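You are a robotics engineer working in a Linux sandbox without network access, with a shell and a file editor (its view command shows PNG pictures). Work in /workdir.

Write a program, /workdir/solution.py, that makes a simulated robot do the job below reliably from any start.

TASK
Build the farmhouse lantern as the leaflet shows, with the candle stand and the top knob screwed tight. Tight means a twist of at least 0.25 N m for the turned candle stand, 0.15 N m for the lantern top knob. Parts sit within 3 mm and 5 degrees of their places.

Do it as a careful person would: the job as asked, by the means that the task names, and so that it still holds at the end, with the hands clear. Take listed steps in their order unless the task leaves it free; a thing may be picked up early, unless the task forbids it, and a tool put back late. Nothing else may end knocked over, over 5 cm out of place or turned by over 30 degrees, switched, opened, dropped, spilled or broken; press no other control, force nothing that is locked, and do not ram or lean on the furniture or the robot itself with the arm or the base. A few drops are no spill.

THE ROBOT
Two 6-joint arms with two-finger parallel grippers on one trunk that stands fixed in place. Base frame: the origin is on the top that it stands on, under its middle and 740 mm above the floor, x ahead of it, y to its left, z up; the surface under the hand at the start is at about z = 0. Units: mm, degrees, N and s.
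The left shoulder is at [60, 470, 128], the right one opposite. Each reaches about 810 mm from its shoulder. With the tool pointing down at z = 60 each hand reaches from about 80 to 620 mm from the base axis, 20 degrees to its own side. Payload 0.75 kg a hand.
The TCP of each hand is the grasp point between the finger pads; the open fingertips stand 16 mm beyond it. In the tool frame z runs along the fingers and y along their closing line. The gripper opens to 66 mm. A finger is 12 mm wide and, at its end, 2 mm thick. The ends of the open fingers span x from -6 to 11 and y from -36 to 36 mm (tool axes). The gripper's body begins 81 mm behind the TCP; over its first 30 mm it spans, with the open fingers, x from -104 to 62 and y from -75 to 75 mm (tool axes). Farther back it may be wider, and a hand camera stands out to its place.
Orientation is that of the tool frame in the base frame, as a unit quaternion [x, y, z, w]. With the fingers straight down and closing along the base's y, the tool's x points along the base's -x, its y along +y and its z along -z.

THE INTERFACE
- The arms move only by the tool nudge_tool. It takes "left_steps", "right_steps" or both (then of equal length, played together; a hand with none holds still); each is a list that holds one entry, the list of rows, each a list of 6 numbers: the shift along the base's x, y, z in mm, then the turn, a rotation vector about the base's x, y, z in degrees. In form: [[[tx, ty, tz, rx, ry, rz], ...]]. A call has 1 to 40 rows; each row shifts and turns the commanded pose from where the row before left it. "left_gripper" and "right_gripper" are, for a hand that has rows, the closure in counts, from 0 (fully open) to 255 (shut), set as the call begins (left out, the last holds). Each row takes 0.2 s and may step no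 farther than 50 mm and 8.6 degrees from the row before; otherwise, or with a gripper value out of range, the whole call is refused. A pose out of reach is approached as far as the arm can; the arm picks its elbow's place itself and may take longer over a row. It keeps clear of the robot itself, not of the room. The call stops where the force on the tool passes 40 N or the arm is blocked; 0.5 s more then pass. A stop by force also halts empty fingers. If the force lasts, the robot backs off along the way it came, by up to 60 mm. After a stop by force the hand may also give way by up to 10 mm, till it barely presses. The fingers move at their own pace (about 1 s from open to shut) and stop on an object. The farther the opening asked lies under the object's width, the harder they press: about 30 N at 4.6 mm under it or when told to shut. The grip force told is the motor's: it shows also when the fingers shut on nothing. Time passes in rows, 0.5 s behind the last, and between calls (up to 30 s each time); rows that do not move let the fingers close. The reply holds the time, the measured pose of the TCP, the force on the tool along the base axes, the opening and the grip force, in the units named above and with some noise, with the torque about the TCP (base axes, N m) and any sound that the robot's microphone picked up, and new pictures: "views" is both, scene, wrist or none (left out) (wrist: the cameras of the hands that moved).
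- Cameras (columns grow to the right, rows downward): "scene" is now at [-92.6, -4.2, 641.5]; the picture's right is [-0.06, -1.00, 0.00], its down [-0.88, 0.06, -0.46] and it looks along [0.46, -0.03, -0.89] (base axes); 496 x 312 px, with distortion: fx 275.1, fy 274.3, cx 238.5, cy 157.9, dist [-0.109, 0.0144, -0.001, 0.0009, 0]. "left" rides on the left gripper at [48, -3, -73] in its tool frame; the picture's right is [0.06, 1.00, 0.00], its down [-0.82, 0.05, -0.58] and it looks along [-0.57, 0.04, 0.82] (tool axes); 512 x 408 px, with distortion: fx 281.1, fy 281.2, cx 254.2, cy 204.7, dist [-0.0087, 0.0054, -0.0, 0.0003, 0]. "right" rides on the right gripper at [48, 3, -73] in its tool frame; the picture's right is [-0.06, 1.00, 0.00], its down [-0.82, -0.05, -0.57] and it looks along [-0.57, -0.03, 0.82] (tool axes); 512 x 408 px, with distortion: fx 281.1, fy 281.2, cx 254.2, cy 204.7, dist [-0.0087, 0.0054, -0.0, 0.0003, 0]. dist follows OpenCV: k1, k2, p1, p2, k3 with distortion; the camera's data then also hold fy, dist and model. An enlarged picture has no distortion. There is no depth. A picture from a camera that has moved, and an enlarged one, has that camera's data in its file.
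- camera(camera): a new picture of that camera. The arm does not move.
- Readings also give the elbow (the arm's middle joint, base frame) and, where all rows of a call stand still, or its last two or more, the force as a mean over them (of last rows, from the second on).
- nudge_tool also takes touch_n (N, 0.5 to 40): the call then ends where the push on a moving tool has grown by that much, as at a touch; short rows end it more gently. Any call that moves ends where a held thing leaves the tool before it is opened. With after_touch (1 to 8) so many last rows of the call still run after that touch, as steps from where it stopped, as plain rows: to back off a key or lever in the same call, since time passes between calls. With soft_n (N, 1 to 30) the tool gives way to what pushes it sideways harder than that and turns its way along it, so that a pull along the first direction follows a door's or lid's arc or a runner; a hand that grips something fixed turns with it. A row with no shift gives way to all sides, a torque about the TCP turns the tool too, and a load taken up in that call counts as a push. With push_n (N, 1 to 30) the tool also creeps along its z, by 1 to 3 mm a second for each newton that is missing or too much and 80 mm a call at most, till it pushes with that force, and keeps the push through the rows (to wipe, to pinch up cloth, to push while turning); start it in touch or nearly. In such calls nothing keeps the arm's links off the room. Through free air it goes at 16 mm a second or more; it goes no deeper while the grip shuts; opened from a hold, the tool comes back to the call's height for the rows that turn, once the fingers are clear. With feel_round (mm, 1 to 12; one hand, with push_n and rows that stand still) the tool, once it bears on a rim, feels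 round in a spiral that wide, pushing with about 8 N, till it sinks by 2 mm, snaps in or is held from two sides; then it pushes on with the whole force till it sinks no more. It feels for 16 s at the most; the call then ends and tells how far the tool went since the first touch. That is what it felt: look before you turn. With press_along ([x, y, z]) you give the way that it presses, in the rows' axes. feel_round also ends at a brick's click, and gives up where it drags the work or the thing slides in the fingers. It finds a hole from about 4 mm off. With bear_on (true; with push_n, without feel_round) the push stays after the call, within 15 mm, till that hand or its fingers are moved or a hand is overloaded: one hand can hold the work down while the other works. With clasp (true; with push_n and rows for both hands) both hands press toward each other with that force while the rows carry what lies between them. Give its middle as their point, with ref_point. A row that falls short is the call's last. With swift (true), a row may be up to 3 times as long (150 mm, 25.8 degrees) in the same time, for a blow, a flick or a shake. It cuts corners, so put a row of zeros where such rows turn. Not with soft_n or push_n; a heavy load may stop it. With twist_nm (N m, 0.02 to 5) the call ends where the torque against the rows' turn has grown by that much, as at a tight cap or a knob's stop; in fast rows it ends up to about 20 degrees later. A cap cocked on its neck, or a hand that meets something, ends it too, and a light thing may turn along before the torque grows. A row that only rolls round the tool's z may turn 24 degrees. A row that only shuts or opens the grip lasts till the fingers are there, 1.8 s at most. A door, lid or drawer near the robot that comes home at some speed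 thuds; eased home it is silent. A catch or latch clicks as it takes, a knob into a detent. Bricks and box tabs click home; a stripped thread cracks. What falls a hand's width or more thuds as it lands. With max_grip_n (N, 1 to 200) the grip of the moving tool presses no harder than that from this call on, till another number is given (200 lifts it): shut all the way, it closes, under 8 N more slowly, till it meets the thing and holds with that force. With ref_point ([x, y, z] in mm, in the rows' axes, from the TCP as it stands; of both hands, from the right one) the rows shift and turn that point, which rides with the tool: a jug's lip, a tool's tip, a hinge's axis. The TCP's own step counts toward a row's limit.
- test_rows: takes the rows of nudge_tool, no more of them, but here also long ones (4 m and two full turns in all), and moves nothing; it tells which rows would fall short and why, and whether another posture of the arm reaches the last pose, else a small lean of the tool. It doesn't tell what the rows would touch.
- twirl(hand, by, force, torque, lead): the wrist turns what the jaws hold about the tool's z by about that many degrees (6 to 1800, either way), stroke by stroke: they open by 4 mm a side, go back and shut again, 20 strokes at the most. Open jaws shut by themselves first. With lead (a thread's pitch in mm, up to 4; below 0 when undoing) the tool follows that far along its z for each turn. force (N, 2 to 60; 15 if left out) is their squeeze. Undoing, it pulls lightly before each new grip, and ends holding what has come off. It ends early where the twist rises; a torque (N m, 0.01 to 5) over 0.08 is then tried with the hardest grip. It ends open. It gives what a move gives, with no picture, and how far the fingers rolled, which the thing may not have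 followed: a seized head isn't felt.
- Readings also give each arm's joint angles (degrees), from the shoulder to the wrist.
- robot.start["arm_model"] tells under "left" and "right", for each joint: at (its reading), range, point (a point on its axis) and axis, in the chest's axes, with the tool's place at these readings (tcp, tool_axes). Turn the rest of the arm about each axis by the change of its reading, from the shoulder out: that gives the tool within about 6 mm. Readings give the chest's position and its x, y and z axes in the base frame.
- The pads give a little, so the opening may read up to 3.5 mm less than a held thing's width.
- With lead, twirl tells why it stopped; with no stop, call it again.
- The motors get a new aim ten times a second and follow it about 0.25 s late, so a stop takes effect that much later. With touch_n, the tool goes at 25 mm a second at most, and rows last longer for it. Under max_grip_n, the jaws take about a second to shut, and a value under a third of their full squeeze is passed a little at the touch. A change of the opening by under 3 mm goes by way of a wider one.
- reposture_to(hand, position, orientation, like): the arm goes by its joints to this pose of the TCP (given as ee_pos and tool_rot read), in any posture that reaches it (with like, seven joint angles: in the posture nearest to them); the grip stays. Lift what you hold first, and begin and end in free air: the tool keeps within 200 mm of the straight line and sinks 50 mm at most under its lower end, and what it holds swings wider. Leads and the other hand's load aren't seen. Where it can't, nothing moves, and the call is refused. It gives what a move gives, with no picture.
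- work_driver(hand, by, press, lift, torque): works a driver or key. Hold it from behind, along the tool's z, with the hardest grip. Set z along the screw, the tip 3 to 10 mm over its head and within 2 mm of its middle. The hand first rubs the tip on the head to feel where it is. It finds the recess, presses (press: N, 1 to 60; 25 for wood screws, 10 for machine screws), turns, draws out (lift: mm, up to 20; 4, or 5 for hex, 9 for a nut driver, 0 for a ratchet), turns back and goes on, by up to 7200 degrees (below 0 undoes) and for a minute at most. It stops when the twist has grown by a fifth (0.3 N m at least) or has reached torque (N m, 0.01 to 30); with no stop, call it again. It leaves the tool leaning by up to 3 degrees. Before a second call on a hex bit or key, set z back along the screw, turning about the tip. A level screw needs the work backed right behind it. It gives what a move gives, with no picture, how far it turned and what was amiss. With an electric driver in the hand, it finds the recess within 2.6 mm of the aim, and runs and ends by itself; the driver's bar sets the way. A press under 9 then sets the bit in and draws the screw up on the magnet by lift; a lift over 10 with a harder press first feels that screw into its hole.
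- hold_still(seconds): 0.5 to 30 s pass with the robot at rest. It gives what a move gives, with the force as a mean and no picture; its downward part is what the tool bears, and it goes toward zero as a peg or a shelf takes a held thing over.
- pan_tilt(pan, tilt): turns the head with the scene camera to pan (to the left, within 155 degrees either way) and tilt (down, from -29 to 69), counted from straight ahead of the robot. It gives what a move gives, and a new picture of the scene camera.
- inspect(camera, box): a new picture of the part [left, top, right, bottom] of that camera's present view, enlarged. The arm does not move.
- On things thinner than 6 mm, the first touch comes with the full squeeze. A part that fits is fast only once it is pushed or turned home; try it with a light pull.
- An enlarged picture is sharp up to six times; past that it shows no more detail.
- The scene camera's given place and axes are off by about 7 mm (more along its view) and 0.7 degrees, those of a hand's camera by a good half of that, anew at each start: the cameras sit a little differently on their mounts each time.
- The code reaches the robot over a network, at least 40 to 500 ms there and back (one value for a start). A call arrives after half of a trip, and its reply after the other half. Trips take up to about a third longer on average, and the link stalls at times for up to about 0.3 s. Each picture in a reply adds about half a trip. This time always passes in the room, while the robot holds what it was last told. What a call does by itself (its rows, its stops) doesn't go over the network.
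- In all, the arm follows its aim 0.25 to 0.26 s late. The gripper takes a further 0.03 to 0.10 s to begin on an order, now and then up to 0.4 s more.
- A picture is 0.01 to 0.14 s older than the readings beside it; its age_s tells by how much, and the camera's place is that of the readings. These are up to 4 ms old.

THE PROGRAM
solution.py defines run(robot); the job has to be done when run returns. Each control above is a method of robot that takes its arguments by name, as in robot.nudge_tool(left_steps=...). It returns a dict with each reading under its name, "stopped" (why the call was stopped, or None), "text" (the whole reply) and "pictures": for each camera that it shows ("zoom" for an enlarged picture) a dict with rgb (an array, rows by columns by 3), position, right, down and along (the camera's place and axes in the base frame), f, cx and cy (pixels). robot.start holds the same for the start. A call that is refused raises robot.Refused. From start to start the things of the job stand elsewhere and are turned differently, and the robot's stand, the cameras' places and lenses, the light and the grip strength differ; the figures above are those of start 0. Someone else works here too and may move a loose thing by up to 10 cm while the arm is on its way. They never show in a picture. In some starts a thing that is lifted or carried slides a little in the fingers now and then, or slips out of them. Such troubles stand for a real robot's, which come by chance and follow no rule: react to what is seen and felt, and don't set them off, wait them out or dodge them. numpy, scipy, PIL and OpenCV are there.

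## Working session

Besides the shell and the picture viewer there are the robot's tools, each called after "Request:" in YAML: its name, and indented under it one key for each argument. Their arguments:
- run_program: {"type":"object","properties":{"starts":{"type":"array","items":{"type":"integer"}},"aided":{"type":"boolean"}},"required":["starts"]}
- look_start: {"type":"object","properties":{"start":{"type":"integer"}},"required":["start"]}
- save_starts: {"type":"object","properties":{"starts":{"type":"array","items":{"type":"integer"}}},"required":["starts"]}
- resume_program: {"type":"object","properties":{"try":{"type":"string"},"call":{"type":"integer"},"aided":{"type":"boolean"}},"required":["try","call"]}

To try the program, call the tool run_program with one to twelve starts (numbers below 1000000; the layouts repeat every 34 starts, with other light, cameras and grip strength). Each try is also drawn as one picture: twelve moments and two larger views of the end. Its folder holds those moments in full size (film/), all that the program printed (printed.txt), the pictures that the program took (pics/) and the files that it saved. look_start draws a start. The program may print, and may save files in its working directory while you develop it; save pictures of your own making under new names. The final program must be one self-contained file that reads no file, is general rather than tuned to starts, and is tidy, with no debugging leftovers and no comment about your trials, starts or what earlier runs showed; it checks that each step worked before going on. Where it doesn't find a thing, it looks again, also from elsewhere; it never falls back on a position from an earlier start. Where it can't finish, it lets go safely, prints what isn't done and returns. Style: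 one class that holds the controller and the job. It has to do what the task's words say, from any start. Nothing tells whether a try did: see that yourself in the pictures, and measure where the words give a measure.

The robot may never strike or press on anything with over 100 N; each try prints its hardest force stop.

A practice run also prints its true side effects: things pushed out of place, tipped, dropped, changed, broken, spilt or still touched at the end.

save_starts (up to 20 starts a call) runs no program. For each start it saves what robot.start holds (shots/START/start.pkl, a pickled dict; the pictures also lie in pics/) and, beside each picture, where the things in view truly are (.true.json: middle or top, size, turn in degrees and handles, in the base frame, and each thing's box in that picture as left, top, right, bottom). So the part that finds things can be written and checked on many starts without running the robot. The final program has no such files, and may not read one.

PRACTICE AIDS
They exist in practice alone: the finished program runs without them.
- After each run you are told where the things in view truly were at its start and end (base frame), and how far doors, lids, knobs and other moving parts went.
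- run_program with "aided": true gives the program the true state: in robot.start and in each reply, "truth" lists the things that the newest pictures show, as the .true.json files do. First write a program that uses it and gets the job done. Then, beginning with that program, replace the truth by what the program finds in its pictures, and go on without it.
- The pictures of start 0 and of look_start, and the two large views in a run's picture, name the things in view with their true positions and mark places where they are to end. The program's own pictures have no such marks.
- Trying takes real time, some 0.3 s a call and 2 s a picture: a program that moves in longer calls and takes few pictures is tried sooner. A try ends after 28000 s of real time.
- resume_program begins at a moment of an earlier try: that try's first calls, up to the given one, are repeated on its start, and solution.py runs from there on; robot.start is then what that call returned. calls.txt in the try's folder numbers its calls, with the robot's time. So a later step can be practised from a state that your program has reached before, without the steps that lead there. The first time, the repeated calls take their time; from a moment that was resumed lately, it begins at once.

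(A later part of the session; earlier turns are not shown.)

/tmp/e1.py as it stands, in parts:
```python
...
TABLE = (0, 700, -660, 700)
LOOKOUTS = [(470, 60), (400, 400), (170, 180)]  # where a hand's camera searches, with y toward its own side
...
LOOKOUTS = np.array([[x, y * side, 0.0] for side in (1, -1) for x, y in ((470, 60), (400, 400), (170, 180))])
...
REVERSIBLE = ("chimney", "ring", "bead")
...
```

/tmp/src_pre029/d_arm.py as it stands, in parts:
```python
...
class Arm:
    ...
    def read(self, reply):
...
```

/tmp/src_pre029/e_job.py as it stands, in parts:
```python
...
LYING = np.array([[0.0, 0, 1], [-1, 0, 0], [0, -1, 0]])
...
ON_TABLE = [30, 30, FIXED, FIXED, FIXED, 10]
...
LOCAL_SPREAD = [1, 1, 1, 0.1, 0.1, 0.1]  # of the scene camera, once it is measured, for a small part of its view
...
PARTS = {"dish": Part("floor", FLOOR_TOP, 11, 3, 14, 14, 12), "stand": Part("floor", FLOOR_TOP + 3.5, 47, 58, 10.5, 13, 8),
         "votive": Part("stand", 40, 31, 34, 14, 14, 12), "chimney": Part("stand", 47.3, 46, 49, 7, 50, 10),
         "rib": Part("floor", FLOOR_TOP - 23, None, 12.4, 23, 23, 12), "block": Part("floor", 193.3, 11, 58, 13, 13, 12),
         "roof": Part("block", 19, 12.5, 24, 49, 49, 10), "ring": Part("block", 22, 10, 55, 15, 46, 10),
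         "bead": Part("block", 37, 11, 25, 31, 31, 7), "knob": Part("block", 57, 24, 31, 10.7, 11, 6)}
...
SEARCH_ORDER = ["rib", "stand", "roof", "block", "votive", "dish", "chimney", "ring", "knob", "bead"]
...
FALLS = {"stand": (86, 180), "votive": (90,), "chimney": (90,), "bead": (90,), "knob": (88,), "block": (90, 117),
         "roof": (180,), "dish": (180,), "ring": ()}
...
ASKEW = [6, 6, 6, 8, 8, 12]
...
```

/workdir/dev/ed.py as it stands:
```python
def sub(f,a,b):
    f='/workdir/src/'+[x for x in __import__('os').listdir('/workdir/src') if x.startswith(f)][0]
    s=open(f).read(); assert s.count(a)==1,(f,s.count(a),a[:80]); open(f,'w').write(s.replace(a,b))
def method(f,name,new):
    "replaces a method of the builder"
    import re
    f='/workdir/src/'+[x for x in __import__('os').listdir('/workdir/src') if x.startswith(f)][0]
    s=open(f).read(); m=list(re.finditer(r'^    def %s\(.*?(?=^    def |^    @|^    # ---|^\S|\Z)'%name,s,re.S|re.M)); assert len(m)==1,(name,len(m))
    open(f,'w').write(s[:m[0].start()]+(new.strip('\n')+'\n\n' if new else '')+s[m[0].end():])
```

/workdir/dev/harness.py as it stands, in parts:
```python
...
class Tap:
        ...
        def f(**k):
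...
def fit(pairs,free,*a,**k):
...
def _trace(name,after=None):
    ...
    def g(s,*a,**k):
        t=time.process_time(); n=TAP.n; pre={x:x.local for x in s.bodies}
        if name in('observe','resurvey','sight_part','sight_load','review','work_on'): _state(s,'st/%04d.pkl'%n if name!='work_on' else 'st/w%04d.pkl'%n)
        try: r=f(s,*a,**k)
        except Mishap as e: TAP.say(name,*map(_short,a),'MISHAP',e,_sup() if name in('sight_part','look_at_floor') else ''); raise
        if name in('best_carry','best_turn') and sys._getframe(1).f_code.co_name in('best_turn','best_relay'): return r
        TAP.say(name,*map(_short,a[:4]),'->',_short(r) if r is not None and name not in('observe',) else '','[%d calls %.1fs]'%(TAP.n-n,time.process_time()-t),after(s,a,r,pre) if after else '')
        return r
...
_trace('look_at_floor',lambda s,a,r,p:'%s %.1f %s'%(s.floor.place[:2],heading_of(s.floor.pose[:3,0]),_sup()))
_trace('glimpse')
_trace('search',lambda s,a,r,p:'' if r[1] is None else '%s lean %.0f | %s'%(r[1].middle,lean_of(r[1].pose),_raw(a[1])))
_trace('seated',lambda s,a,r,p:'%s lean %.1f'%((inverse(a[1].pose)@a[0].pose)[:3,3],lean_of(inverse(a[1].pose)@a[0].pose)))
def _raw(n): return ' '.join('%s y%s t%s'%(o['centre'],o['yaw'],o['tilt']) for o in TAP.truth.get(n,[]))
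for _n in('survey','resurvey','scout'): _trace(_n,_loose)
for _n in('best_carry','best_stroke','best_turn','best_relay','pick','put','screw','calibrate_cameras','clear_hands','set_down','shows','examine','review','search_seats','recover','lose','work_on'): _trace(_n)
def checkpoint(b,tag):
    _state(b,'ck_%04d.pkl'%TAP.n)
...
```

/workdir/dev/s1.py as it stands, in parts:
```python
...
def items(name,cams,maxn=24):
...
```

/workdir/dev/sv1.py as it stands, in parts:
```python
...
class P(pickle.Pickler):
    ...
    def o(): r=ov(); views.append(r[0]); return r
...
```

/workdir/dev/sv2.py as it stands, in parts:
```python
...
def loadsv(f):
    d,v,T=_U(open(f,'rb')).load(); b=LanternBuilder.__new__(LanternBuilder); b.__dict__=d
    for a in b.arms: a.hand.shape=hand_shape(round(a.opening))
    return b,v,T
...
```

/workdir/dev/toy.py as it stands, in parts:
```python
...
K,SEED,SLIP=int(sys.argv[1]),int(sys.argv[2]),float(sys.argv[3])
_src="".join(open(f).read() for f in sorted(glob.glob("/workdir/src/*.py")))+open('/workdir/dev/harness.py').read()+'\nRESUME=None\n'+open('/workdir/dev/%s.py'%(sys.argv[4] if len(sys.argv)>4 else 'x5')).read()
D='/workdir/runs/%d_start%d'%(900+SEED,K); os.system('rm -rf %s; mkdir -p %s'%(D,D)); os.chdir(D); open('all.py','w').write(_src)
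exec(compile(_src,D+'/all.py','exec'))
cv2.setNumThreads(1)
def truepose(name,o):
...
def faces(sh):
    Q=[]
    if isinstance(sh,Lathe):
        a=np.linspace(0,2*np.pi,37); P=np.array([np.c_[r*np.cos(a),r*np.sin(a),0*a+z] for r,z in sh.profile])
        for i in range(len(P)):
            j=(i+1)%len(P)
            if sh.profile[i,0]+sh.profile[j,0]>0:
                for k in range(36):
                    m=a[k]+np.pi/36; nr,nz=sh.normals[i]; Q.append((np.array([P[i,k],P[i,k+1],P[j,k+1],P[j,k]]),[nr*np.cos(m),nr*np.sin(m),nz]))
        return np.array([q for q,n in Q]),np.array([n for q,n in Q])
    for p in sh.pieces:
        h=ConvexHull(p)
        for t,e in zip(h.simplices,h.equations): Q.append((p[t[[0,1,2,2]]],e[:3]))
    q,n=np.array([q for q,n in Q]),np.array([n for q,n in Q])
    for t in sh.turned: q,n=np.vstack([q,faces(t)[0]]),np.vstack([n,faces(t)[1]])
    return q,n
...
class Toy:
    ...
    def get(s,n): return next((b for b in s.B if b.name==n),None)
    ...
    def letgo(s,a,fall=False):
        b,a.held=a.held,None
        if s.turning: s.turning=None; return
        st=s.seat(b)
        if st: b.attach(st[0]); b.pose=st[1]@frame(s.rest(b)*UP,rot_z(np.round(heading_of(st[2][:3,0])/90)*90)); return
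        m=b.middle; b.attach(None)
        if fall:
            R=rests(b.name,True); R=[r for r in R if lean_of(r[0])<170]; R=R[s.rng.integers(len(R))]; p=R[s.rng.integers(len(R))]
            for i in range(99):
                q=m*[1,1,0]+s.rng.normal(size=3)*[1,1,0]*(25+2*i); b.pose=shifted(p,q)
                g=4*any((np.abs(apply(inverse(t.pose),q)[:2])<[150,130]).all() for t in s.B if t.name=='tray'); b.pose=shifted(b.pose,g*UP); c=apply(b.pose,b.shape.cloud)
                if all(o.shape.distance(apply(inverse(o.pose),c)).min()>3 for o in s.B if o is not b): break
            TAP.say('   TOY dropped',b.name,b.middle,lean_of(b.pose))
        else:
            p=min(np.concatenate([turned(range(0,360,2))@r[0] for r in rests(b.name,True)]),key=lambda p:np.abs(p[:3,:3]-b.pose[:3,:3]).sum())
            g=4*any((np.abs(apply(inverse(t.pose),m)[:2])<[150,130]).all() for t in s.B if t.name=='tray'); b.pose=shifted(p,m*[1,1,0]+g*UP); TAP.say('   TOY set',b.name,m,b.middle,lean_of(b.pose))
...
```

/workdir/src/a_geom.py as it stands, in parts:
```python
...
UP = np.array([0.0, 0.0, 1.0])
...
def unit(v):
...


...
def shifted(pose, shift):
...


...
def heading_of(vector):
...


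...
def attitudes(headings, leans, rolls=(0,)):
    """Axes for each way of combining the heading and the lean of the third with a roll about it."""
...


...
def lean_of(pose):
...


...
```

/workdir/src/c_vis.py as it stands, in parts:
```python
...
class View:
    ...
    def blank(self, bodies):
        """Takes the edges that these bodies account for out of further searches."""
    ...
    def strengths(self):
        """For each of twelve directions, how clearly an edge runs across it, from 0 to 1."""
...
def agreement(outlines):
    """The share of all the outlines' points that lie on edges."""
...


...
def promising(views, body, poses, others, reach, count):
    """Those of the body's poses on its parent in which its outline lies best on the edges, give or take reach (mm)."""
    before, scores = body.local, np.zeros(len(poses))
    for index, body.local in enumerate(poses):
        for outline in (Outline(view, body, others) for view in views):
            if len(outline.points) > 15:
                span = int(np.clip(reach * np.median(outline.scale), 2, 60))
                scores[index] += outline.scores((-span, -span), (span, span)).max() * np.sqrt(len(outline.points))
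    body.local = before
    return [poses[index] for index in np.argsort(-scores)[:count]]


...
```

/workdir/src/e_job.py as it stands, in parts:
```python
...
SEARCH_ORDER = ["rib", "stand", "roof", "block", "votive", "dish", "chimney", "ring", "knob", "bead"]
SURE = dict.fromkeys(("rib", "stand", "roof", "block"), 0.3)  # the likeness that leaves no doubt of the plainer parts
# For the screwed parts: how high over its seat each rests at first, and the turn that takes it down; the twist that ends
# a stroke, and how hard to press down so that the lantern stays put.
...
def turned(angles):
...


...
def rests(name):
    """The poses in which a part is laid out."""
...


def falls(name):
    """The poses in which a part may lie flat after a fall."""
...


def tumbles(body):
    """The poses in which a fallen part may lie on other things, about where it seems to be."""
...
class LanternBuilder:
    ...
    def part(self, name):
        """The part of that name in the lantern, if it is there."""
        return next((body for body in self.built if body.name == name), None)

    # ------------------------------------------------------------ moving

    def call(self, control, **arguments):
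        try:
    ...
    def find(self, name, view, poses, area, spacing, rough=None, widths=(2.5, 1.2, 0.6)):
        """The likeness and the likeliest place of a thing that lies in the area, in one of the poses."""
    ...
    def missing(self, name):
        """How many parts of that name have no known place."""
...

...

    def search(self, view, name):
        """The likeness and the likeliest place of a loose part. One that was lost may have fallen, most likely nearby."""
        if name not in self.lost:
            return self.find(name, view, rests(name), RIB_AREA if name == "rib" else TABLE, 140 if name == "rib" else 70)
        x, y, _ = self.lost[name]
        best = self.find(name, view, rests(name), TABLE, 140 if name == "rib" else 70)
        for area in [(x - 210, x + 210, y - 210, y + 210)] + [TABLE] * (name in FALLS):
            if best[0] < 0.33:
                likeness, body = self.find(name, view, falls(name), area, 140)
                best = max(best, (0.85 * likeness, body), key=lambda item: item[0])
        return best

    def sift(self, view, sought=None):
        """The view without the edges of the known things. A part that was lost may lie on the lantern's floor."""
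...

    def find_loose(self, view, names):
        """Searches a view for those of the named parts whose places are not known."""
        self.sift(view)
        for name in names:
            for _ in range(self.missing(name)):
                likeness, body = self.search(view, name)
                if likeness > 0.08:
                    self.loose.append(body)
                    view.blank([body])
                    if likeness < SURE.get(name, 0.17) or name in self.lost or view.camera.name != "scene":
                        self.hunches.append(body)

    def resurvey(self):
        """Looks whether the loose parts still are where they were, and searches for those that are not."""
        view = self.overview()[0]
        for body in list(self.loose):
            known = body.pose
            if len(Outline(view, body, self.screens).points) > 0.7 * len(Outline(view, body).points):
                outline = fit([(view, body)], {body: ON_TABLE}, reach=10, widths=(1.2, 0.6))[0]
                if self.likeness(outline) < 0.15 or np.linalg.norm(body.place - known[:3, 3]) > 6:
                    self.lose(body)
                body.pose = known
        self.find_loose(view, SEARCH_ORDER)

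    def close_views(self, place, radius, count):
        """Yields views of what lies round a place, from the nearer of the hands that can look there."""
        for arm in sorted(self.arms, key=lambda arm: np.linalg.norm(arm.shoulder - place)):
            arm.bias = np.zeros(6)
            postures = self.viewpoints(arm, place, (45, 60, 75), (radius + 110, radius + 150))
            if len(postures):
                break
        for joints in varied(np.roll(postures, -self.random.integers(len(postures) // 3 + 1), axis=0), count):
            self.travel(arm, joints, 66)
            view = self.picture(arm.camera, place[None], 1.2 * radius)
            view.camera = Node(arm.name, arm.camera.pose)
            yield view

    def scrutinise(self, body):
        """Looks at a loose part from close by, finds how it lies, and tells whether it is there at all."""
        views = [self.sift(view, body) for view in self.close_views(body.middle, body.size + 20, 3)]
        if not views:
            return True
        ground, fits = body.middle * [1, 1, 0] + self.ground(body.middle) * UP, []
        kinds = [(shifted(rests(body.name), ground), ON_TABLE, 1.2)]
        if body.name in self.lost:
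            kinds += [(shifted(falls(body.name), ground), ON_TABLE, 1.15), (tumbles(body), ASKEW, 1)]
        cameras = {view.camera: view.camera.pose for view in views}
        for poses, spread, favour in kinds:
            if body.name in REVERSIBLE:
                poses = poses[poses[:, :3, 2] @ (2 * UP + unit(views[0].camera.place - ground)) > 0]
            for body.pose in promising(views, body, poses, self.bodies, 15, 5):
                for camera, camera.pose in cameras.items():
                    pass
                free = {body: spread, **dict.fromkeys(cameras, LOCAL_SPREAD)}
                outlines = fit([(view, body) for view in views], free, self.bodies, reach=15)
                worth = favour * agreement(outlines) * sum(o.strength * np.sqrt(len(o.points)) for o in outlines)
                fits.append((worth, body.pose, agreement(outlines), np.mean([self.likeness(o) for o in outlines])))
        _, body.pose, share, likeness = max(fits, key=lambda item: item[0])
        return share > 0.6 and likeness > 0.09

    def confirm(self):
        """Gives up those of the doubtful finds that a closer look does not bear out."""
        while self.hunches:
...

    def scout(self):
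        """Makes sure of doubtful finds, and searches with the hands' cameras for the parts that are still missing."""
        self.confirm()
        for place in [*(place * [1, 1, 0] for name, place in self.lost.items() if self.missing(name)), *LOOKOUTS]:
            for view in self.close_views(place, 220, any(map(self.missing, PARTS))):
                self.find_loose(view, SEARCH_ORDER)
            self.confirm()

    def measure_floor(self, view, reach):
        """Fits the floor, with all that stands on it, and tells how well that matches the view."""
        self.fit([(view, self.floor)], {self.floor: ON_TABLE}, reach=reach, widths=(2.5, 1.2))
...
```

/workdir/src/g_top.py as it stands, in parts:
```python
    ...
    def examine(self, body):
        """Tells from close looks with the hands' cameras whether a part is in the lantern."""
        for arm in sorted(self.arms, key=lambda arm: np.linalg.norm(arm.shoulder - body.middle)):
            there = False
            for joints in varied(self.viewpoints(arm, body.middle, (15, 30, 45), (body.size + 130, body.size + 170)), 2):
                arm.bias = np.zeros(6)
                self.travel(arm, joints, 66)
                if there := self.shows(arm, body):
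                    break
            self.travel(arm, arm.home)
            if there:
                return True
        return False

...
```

```bash
cd /workdir && cat > /tmp/e2.py <<'E'
import sys; sys.path.insert(0,'/workdir/dev')
from ed import *
sub('c','''    for index, body.local in enumerate(poses):
''','''    for index, pose in enumerate(poses):
        body.local = pose
''')
method('e','search','''
    def search(self, view, name):
        """The likeness and the likeliest place of a loose part. One that was lost may have fallen, most likely nearby."""
        poses = rests(name)
        best = self.find(name, view, poses, RIB_AREA if name == "rib" else TABLE, 70 if len(poses) == 1 else 140)
        if name in self.lost:
            x, y, _ = self.lost[name]
            for area in [(x - 210, x + 210, y - 210, y + 210)] + [TABLE] * (name in FALLS):
                if best[0] < 0.33:
                    likeness, body = self.find(name, view, falls(name), area, 140)
                    best = max(best, (0.85 * likeness, body), key=lambda item: item[0])
        return best
''')
method('e','scrutinise','''
    def scrutinise(self, body):
        """Looks at a loose part from close by, finds how it lies, and tells whether it is there at all."""
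        views = [self.sift(view, body) for view in self.close_views(body.middle, body.size + 20, 3)]
        if not views:
            return True
        ground = body.middle * [1, 1, 0] + self.ground(body.middle) * UP
        kinds = [(shifted(rests(body.name), ground), ON_TABLE, 1.2)]
        if body.name in self.lost:
            kinds += [(shifted(falls(body.name), ground), ON_TABLE, 1.15), (tumbles(body), ASKEW, 1)]
        handy = 2 * UP + unit(self.nearest_arms(ground)[0].shoulder - ground)
        cameras, guesses, fits = {view.camera: view.camera.pose for view in views}, [], []
        for poses, spread, favour in kinds:
            poses = poses[poses[:, :3, 2] @ handy > 0] if body.name in REVERSIBLE else poses
            guesses += [(pose, spread, favour) for pose in promising(views, body, poses, self.bodies, 15, 5)]
        for guess, spread, favour in guesses:
            for node, pose in {**cameras, body: guess}.items():
                node.pose = pose
            free = {body: spread, **dict.fromkeys(cameras, LOCAL_SPREAD)}
            outlines = fit([(view, body) for view in views], free, self.bodies, reach=15)
            worth = favour * agreement(outlines) * sum(o.strength * np.sqrt(len(o.points)) for o in outlines)
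            fits.append((worth, body.pose, agreement(outlines), np.mean([self.likeness(o) for o in outlines])))
        _, body.pose, share, likeness = max(fits, key=lambda item: item[0])
        return share > 0.6 and likeness > 0.09
''')
method('e','scout','''
    def scout(self):
        """Makes sure of doubtful finds, and searches with the hands' cameras for the parts that are still missing."""
        self.confirm()
        for place in [*(place * [1, 1, 0] for name, place in self.lost.items() if self.missing(name)), *LOOKOUTS]:
            if any(map(self.missing, PARTS)):
                for view in self.close_views(place, 220, 1):
                    self.find_loose(view, SEARCH_ORDER)
                self.confirm()
''')
sub('e','for arm in sorted(self.arms, key=lambda arm: np.linalg.norm(arm.shoulder - place)):','for arm in self.nearest_arms(place):')
sub('g','for arm in sorted(self.arms, key=lambda arm: np.linalg.norm(arm.shoulder - body.middle)):','for arm in self.nearest_arms(body.middle):')
sub('e','''        return next((body for body in self.built if body.name == name), None)
''','''        return next((body for body in self.built if body.name == name), None)

    def nearest_arms(self, place):
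        return sorted(self.arms, key=lambda arm: np.linalg.norm(arm.shoulder - place))
''')
sub('e','if self.likeness(outline) < 0.15 or','if self.likeness(outline) < 0.6 * SURE.get(body.name, FAINT) or')
sub('e','SURE.get(name, 0.17)','SURE.get(name, FAINT)')
sub('e','''SURE = dict.fromkeys(("rib", "stand", "roof", "block"), 0.3)  # the likeness that leaves no doubt of the plainer parts
''','''# The likeness in the scene camera's view that leaves no doubt of a part.
SURE = {name: 0.3 if name in ("rib", "stand", "roof", "block") else 0.17 for name in PARTS}
''')
sub('e','SURE.get(name, FAINT)','SURE[name]')
sub('e','SURE.get(body.name, FAINT)','SURE[body.name]')
s=open('/workdir/dev/toy.py').read()
s=s.replace("cv2.setNumThreads(1)","cv2.setNumThreads(1); LYING=attitudes([0],[90],[-90])[0]")
s=s.replace("R=rests(b.name,True); R=[r for r in R if lean_of(r[0])<170]; R=R[s.rng.integers(len(R))];","R=(rests,falls)[s.rng.integers(2)](b.name);")
s=s.replace("np.concatenate([turned(range(0,360,2))@r[0] for r in rests(b.name,True)])","np.concatenate([turned(range(0,360,2))@r for r in (rests(b.name)[0],*falls(b.name)[:2])])")
s=s.replace("for p in sh.pieces:","for p in sh.pieces[:len(sh.hulls)]:")
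open('/workdir/dev/toy.py','w').write(s)
s=open('/workdir/dev/harness.py').read()
s=s.replace("_trace('glimpse')","""_trace('glimpse')
_max=max
def max(*a,**k):
    r=_max(*a,**k)
    if sys._getframe(1).f_code.co_name=='scrutinise': TAP.fits=sorted(a[0],key=lambda i:-i[0])
    return r
_trace('scrutinise',lambda s,a,r,p:'%s lean %.0f head %.0f %s| %s'%(a[0].middle,lean_of(a[0].pose),heading_of(a[0].pose[:3,2]),' '.join('(w%.1f l%.0f a%.2f k%.2f)'%(f[0],lean_of(f[1]),f[2],f[3]) for f in getattr(TAP,'fits',[])[:4]),_raw(a[0].name)))""")
s=s.replace("if name in('observe','resurvey',","if name in('scrutinise','observe','resurvey',")
open('/workdir/dev/harness.py','w').write(s)
E
python3 /tmp/e2.py && grep -n 'pieces' src/*.py dev/toy.py | cut -c1-150; sed -n 60,90p dev/lib.py; cat dev/sv2.py; rm -f /tmp/sv/*.pkl; (python3 dev/sv1.py 0 > /tmp/sv1_0.txt 2>&1 &) ; time python3 dev/sv1.py 1 > /tmp/sv1_1.txt 2>&1; cat /tmp/sv1_?.txt
```

```text
src/a_geom.py:109:        self.pieces = [self.corners]
src/a_geom.py:125:        return skin(self.pieces, 10.0)
src/a_geom.py:170:    """Convex pieces, given by their corners, with the straight edges that show and any turned pieces."""
src/a_geom.py:172:    def __init__(self, pieces, lines=(), turned=(), pitch=3.0, margin=-0.3):
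src/a_geom.py:174:        self.pieces = pieces + [piece.corners for piece in turned]
src/a_geom.py:175:        self.corners, self.middle = np.vstack(self.pieces), np.vstack(pieces).mean(axis=0)
src/a_geom.py:176:        self.hulls = [np.unique(ConvexHull(piece).equations.round(6), axis=0) for piece in pieces]
src/a_geom.py:191:        return skin(self.pieces, 10.0)
src/a_geom.py:212:def skin(pieces, pitch):
src/a_geom.py:213:    """Points about a pitch apart all over the hulls of convex pieces."""
src/a_geom.py:214:    points = [piece[ConvexHull(piece).vertices] for piece in pieces]
src/a_geom.py:215:    for piece in pieces:
src/a_geom.py:219:    corners, points = np.vstack(points[:len(pieces)]), np.vstack(points)
src/b_parts.py:38:    pieces, lines = [], 2 * loop(body[0]) + loop(body[1]) + 2 * loop(body[-1]) + loop(tenon[-1])
src/b_parts.py:43:            pieces.append(np.vstack([low, high]))
src/b_parts.py:45:    return Solid(pieces, lines)
src/c_vis.py:125:        for pixels, depths in (self.project(apply(body.pose, piece)) for body in bodies for piece in body.shape.pieces):
dev/toy.py:26:    for p in sh.pieces[:len(sh.hulls)]:
class Log(dict):
    def __init__(s,run):
        s.dir=rundir(run); f=open(s.dir+'/log.pkl','rb')
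        while 1:
            try: n,name,k,r=pickle.load(f)
            except EOFError: break
            s[n]=(name,k,r)
    def reply(s,n):
        r=dict(s[n][2]); r['pictures']={c:{**p,'rgb':cv2.imdecode(p['rgb'],1)} for c,p in r['pictures'].items()}; return r
    def pic(s,n): return list(s.reply(n)['pictures'].values())[0]
class _U(pickle.Unpickler):
    def persistent_load(s,p): return globals()[p[1]] if p[0]=='c' else SHAPES.get(p[1])
def restore(run,n,k='ck'):
    b=LanternBuilder.__new__(LanternBuilder); b.__dict__=_U(open(rundir(run)+'/%s_%04d.pkl'%(k,n),'rb')).load()
    for a in b.arms: a.hand.shape=hand_shape(round(a.opening)); a.__dict__.setdefault('forearm',Node('forearm',frame([0,0,2000]),SHAPES['forearm'])); a.__dict__.setdefault('source',None)
    return b

class Fake:
    "gives the logged replies from call n on"
    def __init__(s,L,n): s.L,s.n=L,n-1
    def __getattr__(s,name):
        def f(**k):
            s.n+=1; assert s.L[s.n][0]==name,(s.n,name); return s.L.reply(s.n)
        return f
def truth(L,n,name): return [(o['centre'],o['yaw'],o['tilt']) for o in L[n][2].get('truth',[]) if name in o['name'] and 'tray' not in o['name']]
def state(run,n):
    b=LanternBuilder.__new__(LanternBuilder); b.__dict__=_U(open(rundir(run)+'/st/%04d.pkl'%n,'rb')).load()
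    for a in b.arms: a.hand.shape=hand_shape(round(a.opening))
    return b
Fake.Refused=type('Refused',(Exception,),{})
def events(run,pat):
from lib import *
from lib import _U
def loadsv(f):
    d,v,T=_U(open(f,'rb')).load(); b=LanternBuilder.__new__(LanternBuilder); b.__dict__=d
    for a in b.arms: a.hand.shape=hand_shape(round(a.opening))
    return b,v,T
if __name__=='__main__':
  rows=collections.defaultdict(list)
  for f in sorted(glob.glob('/tmp/sv/*.pkl')):
    b,v,T=loadsv(f); nm=os.path.basename(f)[:-4]
    if nm=='028_15': b.loose.append(Node('ring',frame([460.5,-423.1,4]),SHAPES['ring']))
    for body in b.loose:
        o=fit([(v,body)],{body:ON_TABLE},widths=(1.2,.6))[0]
        err=min([np.linalg.norm((c-body.middle)[:2]) for n,c in T if n==body.name]+[99])
        t=v.tint(body)-b.casts['scene']
        rows[body.name].append((b.likeness(o),o.strength,o.support,*t,err,b.ground(body.middle),nm))
  for n,r in rows.items():
    A=np.array([x[:-1] for x in r]); print(n,len(A),'like min/med',A[:,0].min().round(2),np.median(A[:,0]).round(2),'tint',np.median(A[:,3:6],0),'sd',A[:,3:6].std(0), TINTS.get(n))
    for x in sorted(r)[:(31 if n=='ring' else 3)]: print('    ',np.array(x[:-1]),x[-1])
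024_1 []
024_4 []
026_1 []
026_2 []
026_4 []
026_7 []
026_9 []
027_11 []
027_3 []
027_5 []
027_9 []
028_13 []
028_15 []
028_36 []
024_2 []
024_5 []
026_10 []
026_3 []
026_6 []
026_8 []
027_0 []
027_12 []
027_4 []
027_6 []
028_10 []
028_14 []
028_16 []
028_38 []
028_7 []
real	4m14.897s
user	3m56.118s
sys	0m1.449s
```

```bash
cd /workdir && cat > dev/sv6.py <<'E'
from sv2 import *
for f in sorted(glob.glob('/tmp/sv/*.pkl')):
    b,v,T=loadsv(f); nm=os.path.basename(f)[:-4]
    errs={body:min([np.linalg.norm((c-body.middle)[:2]) for n,c in T if n==body.name]+[999]) for body in b.loose}
    lf=[x for x in b.fixtures if x.name=='leaflet']
    print(nm,'hunch',[h.name for h in b.hunches],'off',[(x.name,round(e)) for x,e in errs.items() if e>(25 if x.name=='rib' else 12)],'leaflet',[x.place[:2].round() for x in lf],'trays',len(b.trays))
E
cd dev && python3 sv6.py | cut -c1-200
```

```text
024_1 hunch ['stand'] off [] leaflet [array([552., -30.])] trays 2
024_2 hunch [] off [] leaflet [array([560.,  75.])] trays 2
024_4 hunch [] off [('votive', 13)] leaflet [array([544.,  60.])] trays 2
024_5 hunch ['knob'] off [] leaflet [array([525., 126.])] trays 2
026_1 hunch ['stand'] off [('roof', 13), ('ring', 12), ('bead', 14)] leaflet [array([552., -30.])] trays 2
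026_10 hunch [] off [] leaflet [array([555., 109.])] trays 2
026_2 hunch [] off [] leaflet [array([560.,  75.])] trays 2
026_3 hunch [] off [] leaflet [array([ 564., -123.])] trays 2
026_4 hunch [] off [] leaflet [array([544.,  60.])] trays 2
026_6 hunch ['stand'] off [('stand', 15), ('roof', 14), ('block', 14), ('votive', 13), ('dish', 14), ('knob', 12), ('bead', 13)] leaflet [array([560., -27.])] trays 2
026_7 hunch ['stand'] off [] leaflet [array([553.,  -8.])] trays 2
026_8 hunch [] off [('knob', 12)] leaflet [array([560.,  28.])] trays 2
026_9 hunch [] off [] leaflet [array([499.,   9.])] trays 2
027_0 hunch [] off [] leaflet [array([563.,   5.])] trays 2
027_11 hunch [] off [] leaflet [array([542., 135.])] trays 2
027_12 hunch ['stand'] off [] leaflet [array([560., -45.])] trays 2
027_3 hunch [] off [] leaflet [array([ 564., -123.])] trays 2
027_4 hunch [] off [('votive', 13)] leaflet [array([544.,  60.])] trays 2
027_5 hunch ['knob'] off [] leaflet [array([525., 127.])] trays 2
027_6 hunch ['stand'] off [('dish', 12), ('knob', 13)] leaflet [array([560., -27.])] trays 2
027_9 hunch [] off [] leaflet [array([499.,   9.])] trays 2
028_10 hunch [] off [] leaflet [array([555., 109.])] trays 2
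028_13 hunch ['stand'] off [('stand', 19), ('roof', 18), ('block', 15), ('votive', 16), ('dish', 16), ('chimney', 15), ('bead', 13)] leaflet [array([542.,  84.])] trays 2
028_14 hunch [] off [] leaflet [array([550.,  67.])] trays 2
028_15 hunch [] off [] leaflet [array([559., -35.])] trays 2
028_16 hunch [] off [] leaflet [array([510.,  49.])] trays 2
028_36 hunch [] off [] leaflet [array([561.,  81.])] trays 2
028_38 hunch [] off [] leaflet [array([553.,  54.])] trays 2
028_45 hunch [] off [('stand', 14), ('roof', 16), ('block', 13), ('votive', 13), ('dish', 13), ('chimney', 15), ('ring', 14), ('knob', 13)] leaflet [array([541., 125.])] trays 2
028_7 hunch ['stand'] off [] leaflet [array([553.,  -7.])] trays 2
028_8 hunch [] off [('knob', 12)] leaflet [array([560.,  27.])] trays 2
```

```bash
cd /workdir/dev && cat > /tmp/q.py <<'E'
import sys; sys.path.insert(0,'/workdir/dev')
from sv2 import *
ims=[]
for nm in ('024_1','026_6','028_7','028_13'):
    b,v,T=loadsv('/tmp/sv/%s.pkl'%nm)
    st=next(x for x in b.loose if x.name=='stand'); v._strengths=None
    o=fit([(v,st)],{st:ON_TABLE},widths=(1.2,.6))[0]; l0=b.likeness(o)
    res=[]
    for x in b.screens:
        if x is st: continue
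        v._strengths=None; v.blank([x]); l=b.likeness(o)
        if l<l0-.005: res.append((x.name,round(l,2)))
    print(nm,st.middle,round(l0,2),res)
    v._strengths=None; b.sift(v,st); m=np.abs(v.strengths()[0])==0; im=v.rgb.copy(); im[m]=im[m]//2+np.array([100,0,0],np.uint8); ims.append(cv2.resize(im,None,fx=.5,fy=.5))
cv2.imwrite('/workdir/pics/m.png',np.vstack([np.hstack(ims[:2]),np.hstack(ims[2:])])[...,::-1])
E
python3 /tmp/q.py
```

```text
024_1 [ 462.01 -370.81   31.  ] 0.42 [('tray', np.float64(0.27))]
026_6 [ 458.43 -441.17   31.  ] 0.43 [('tray', np.float64(0.27))]
028_7 [ 451.17 -336.31   31.  ] 0.43 [('tray', np.float64(0.25))]
028_13 [ 452.62 -330.75   31.  ] 0.43 [('tray', np.float64(0.29))]
```

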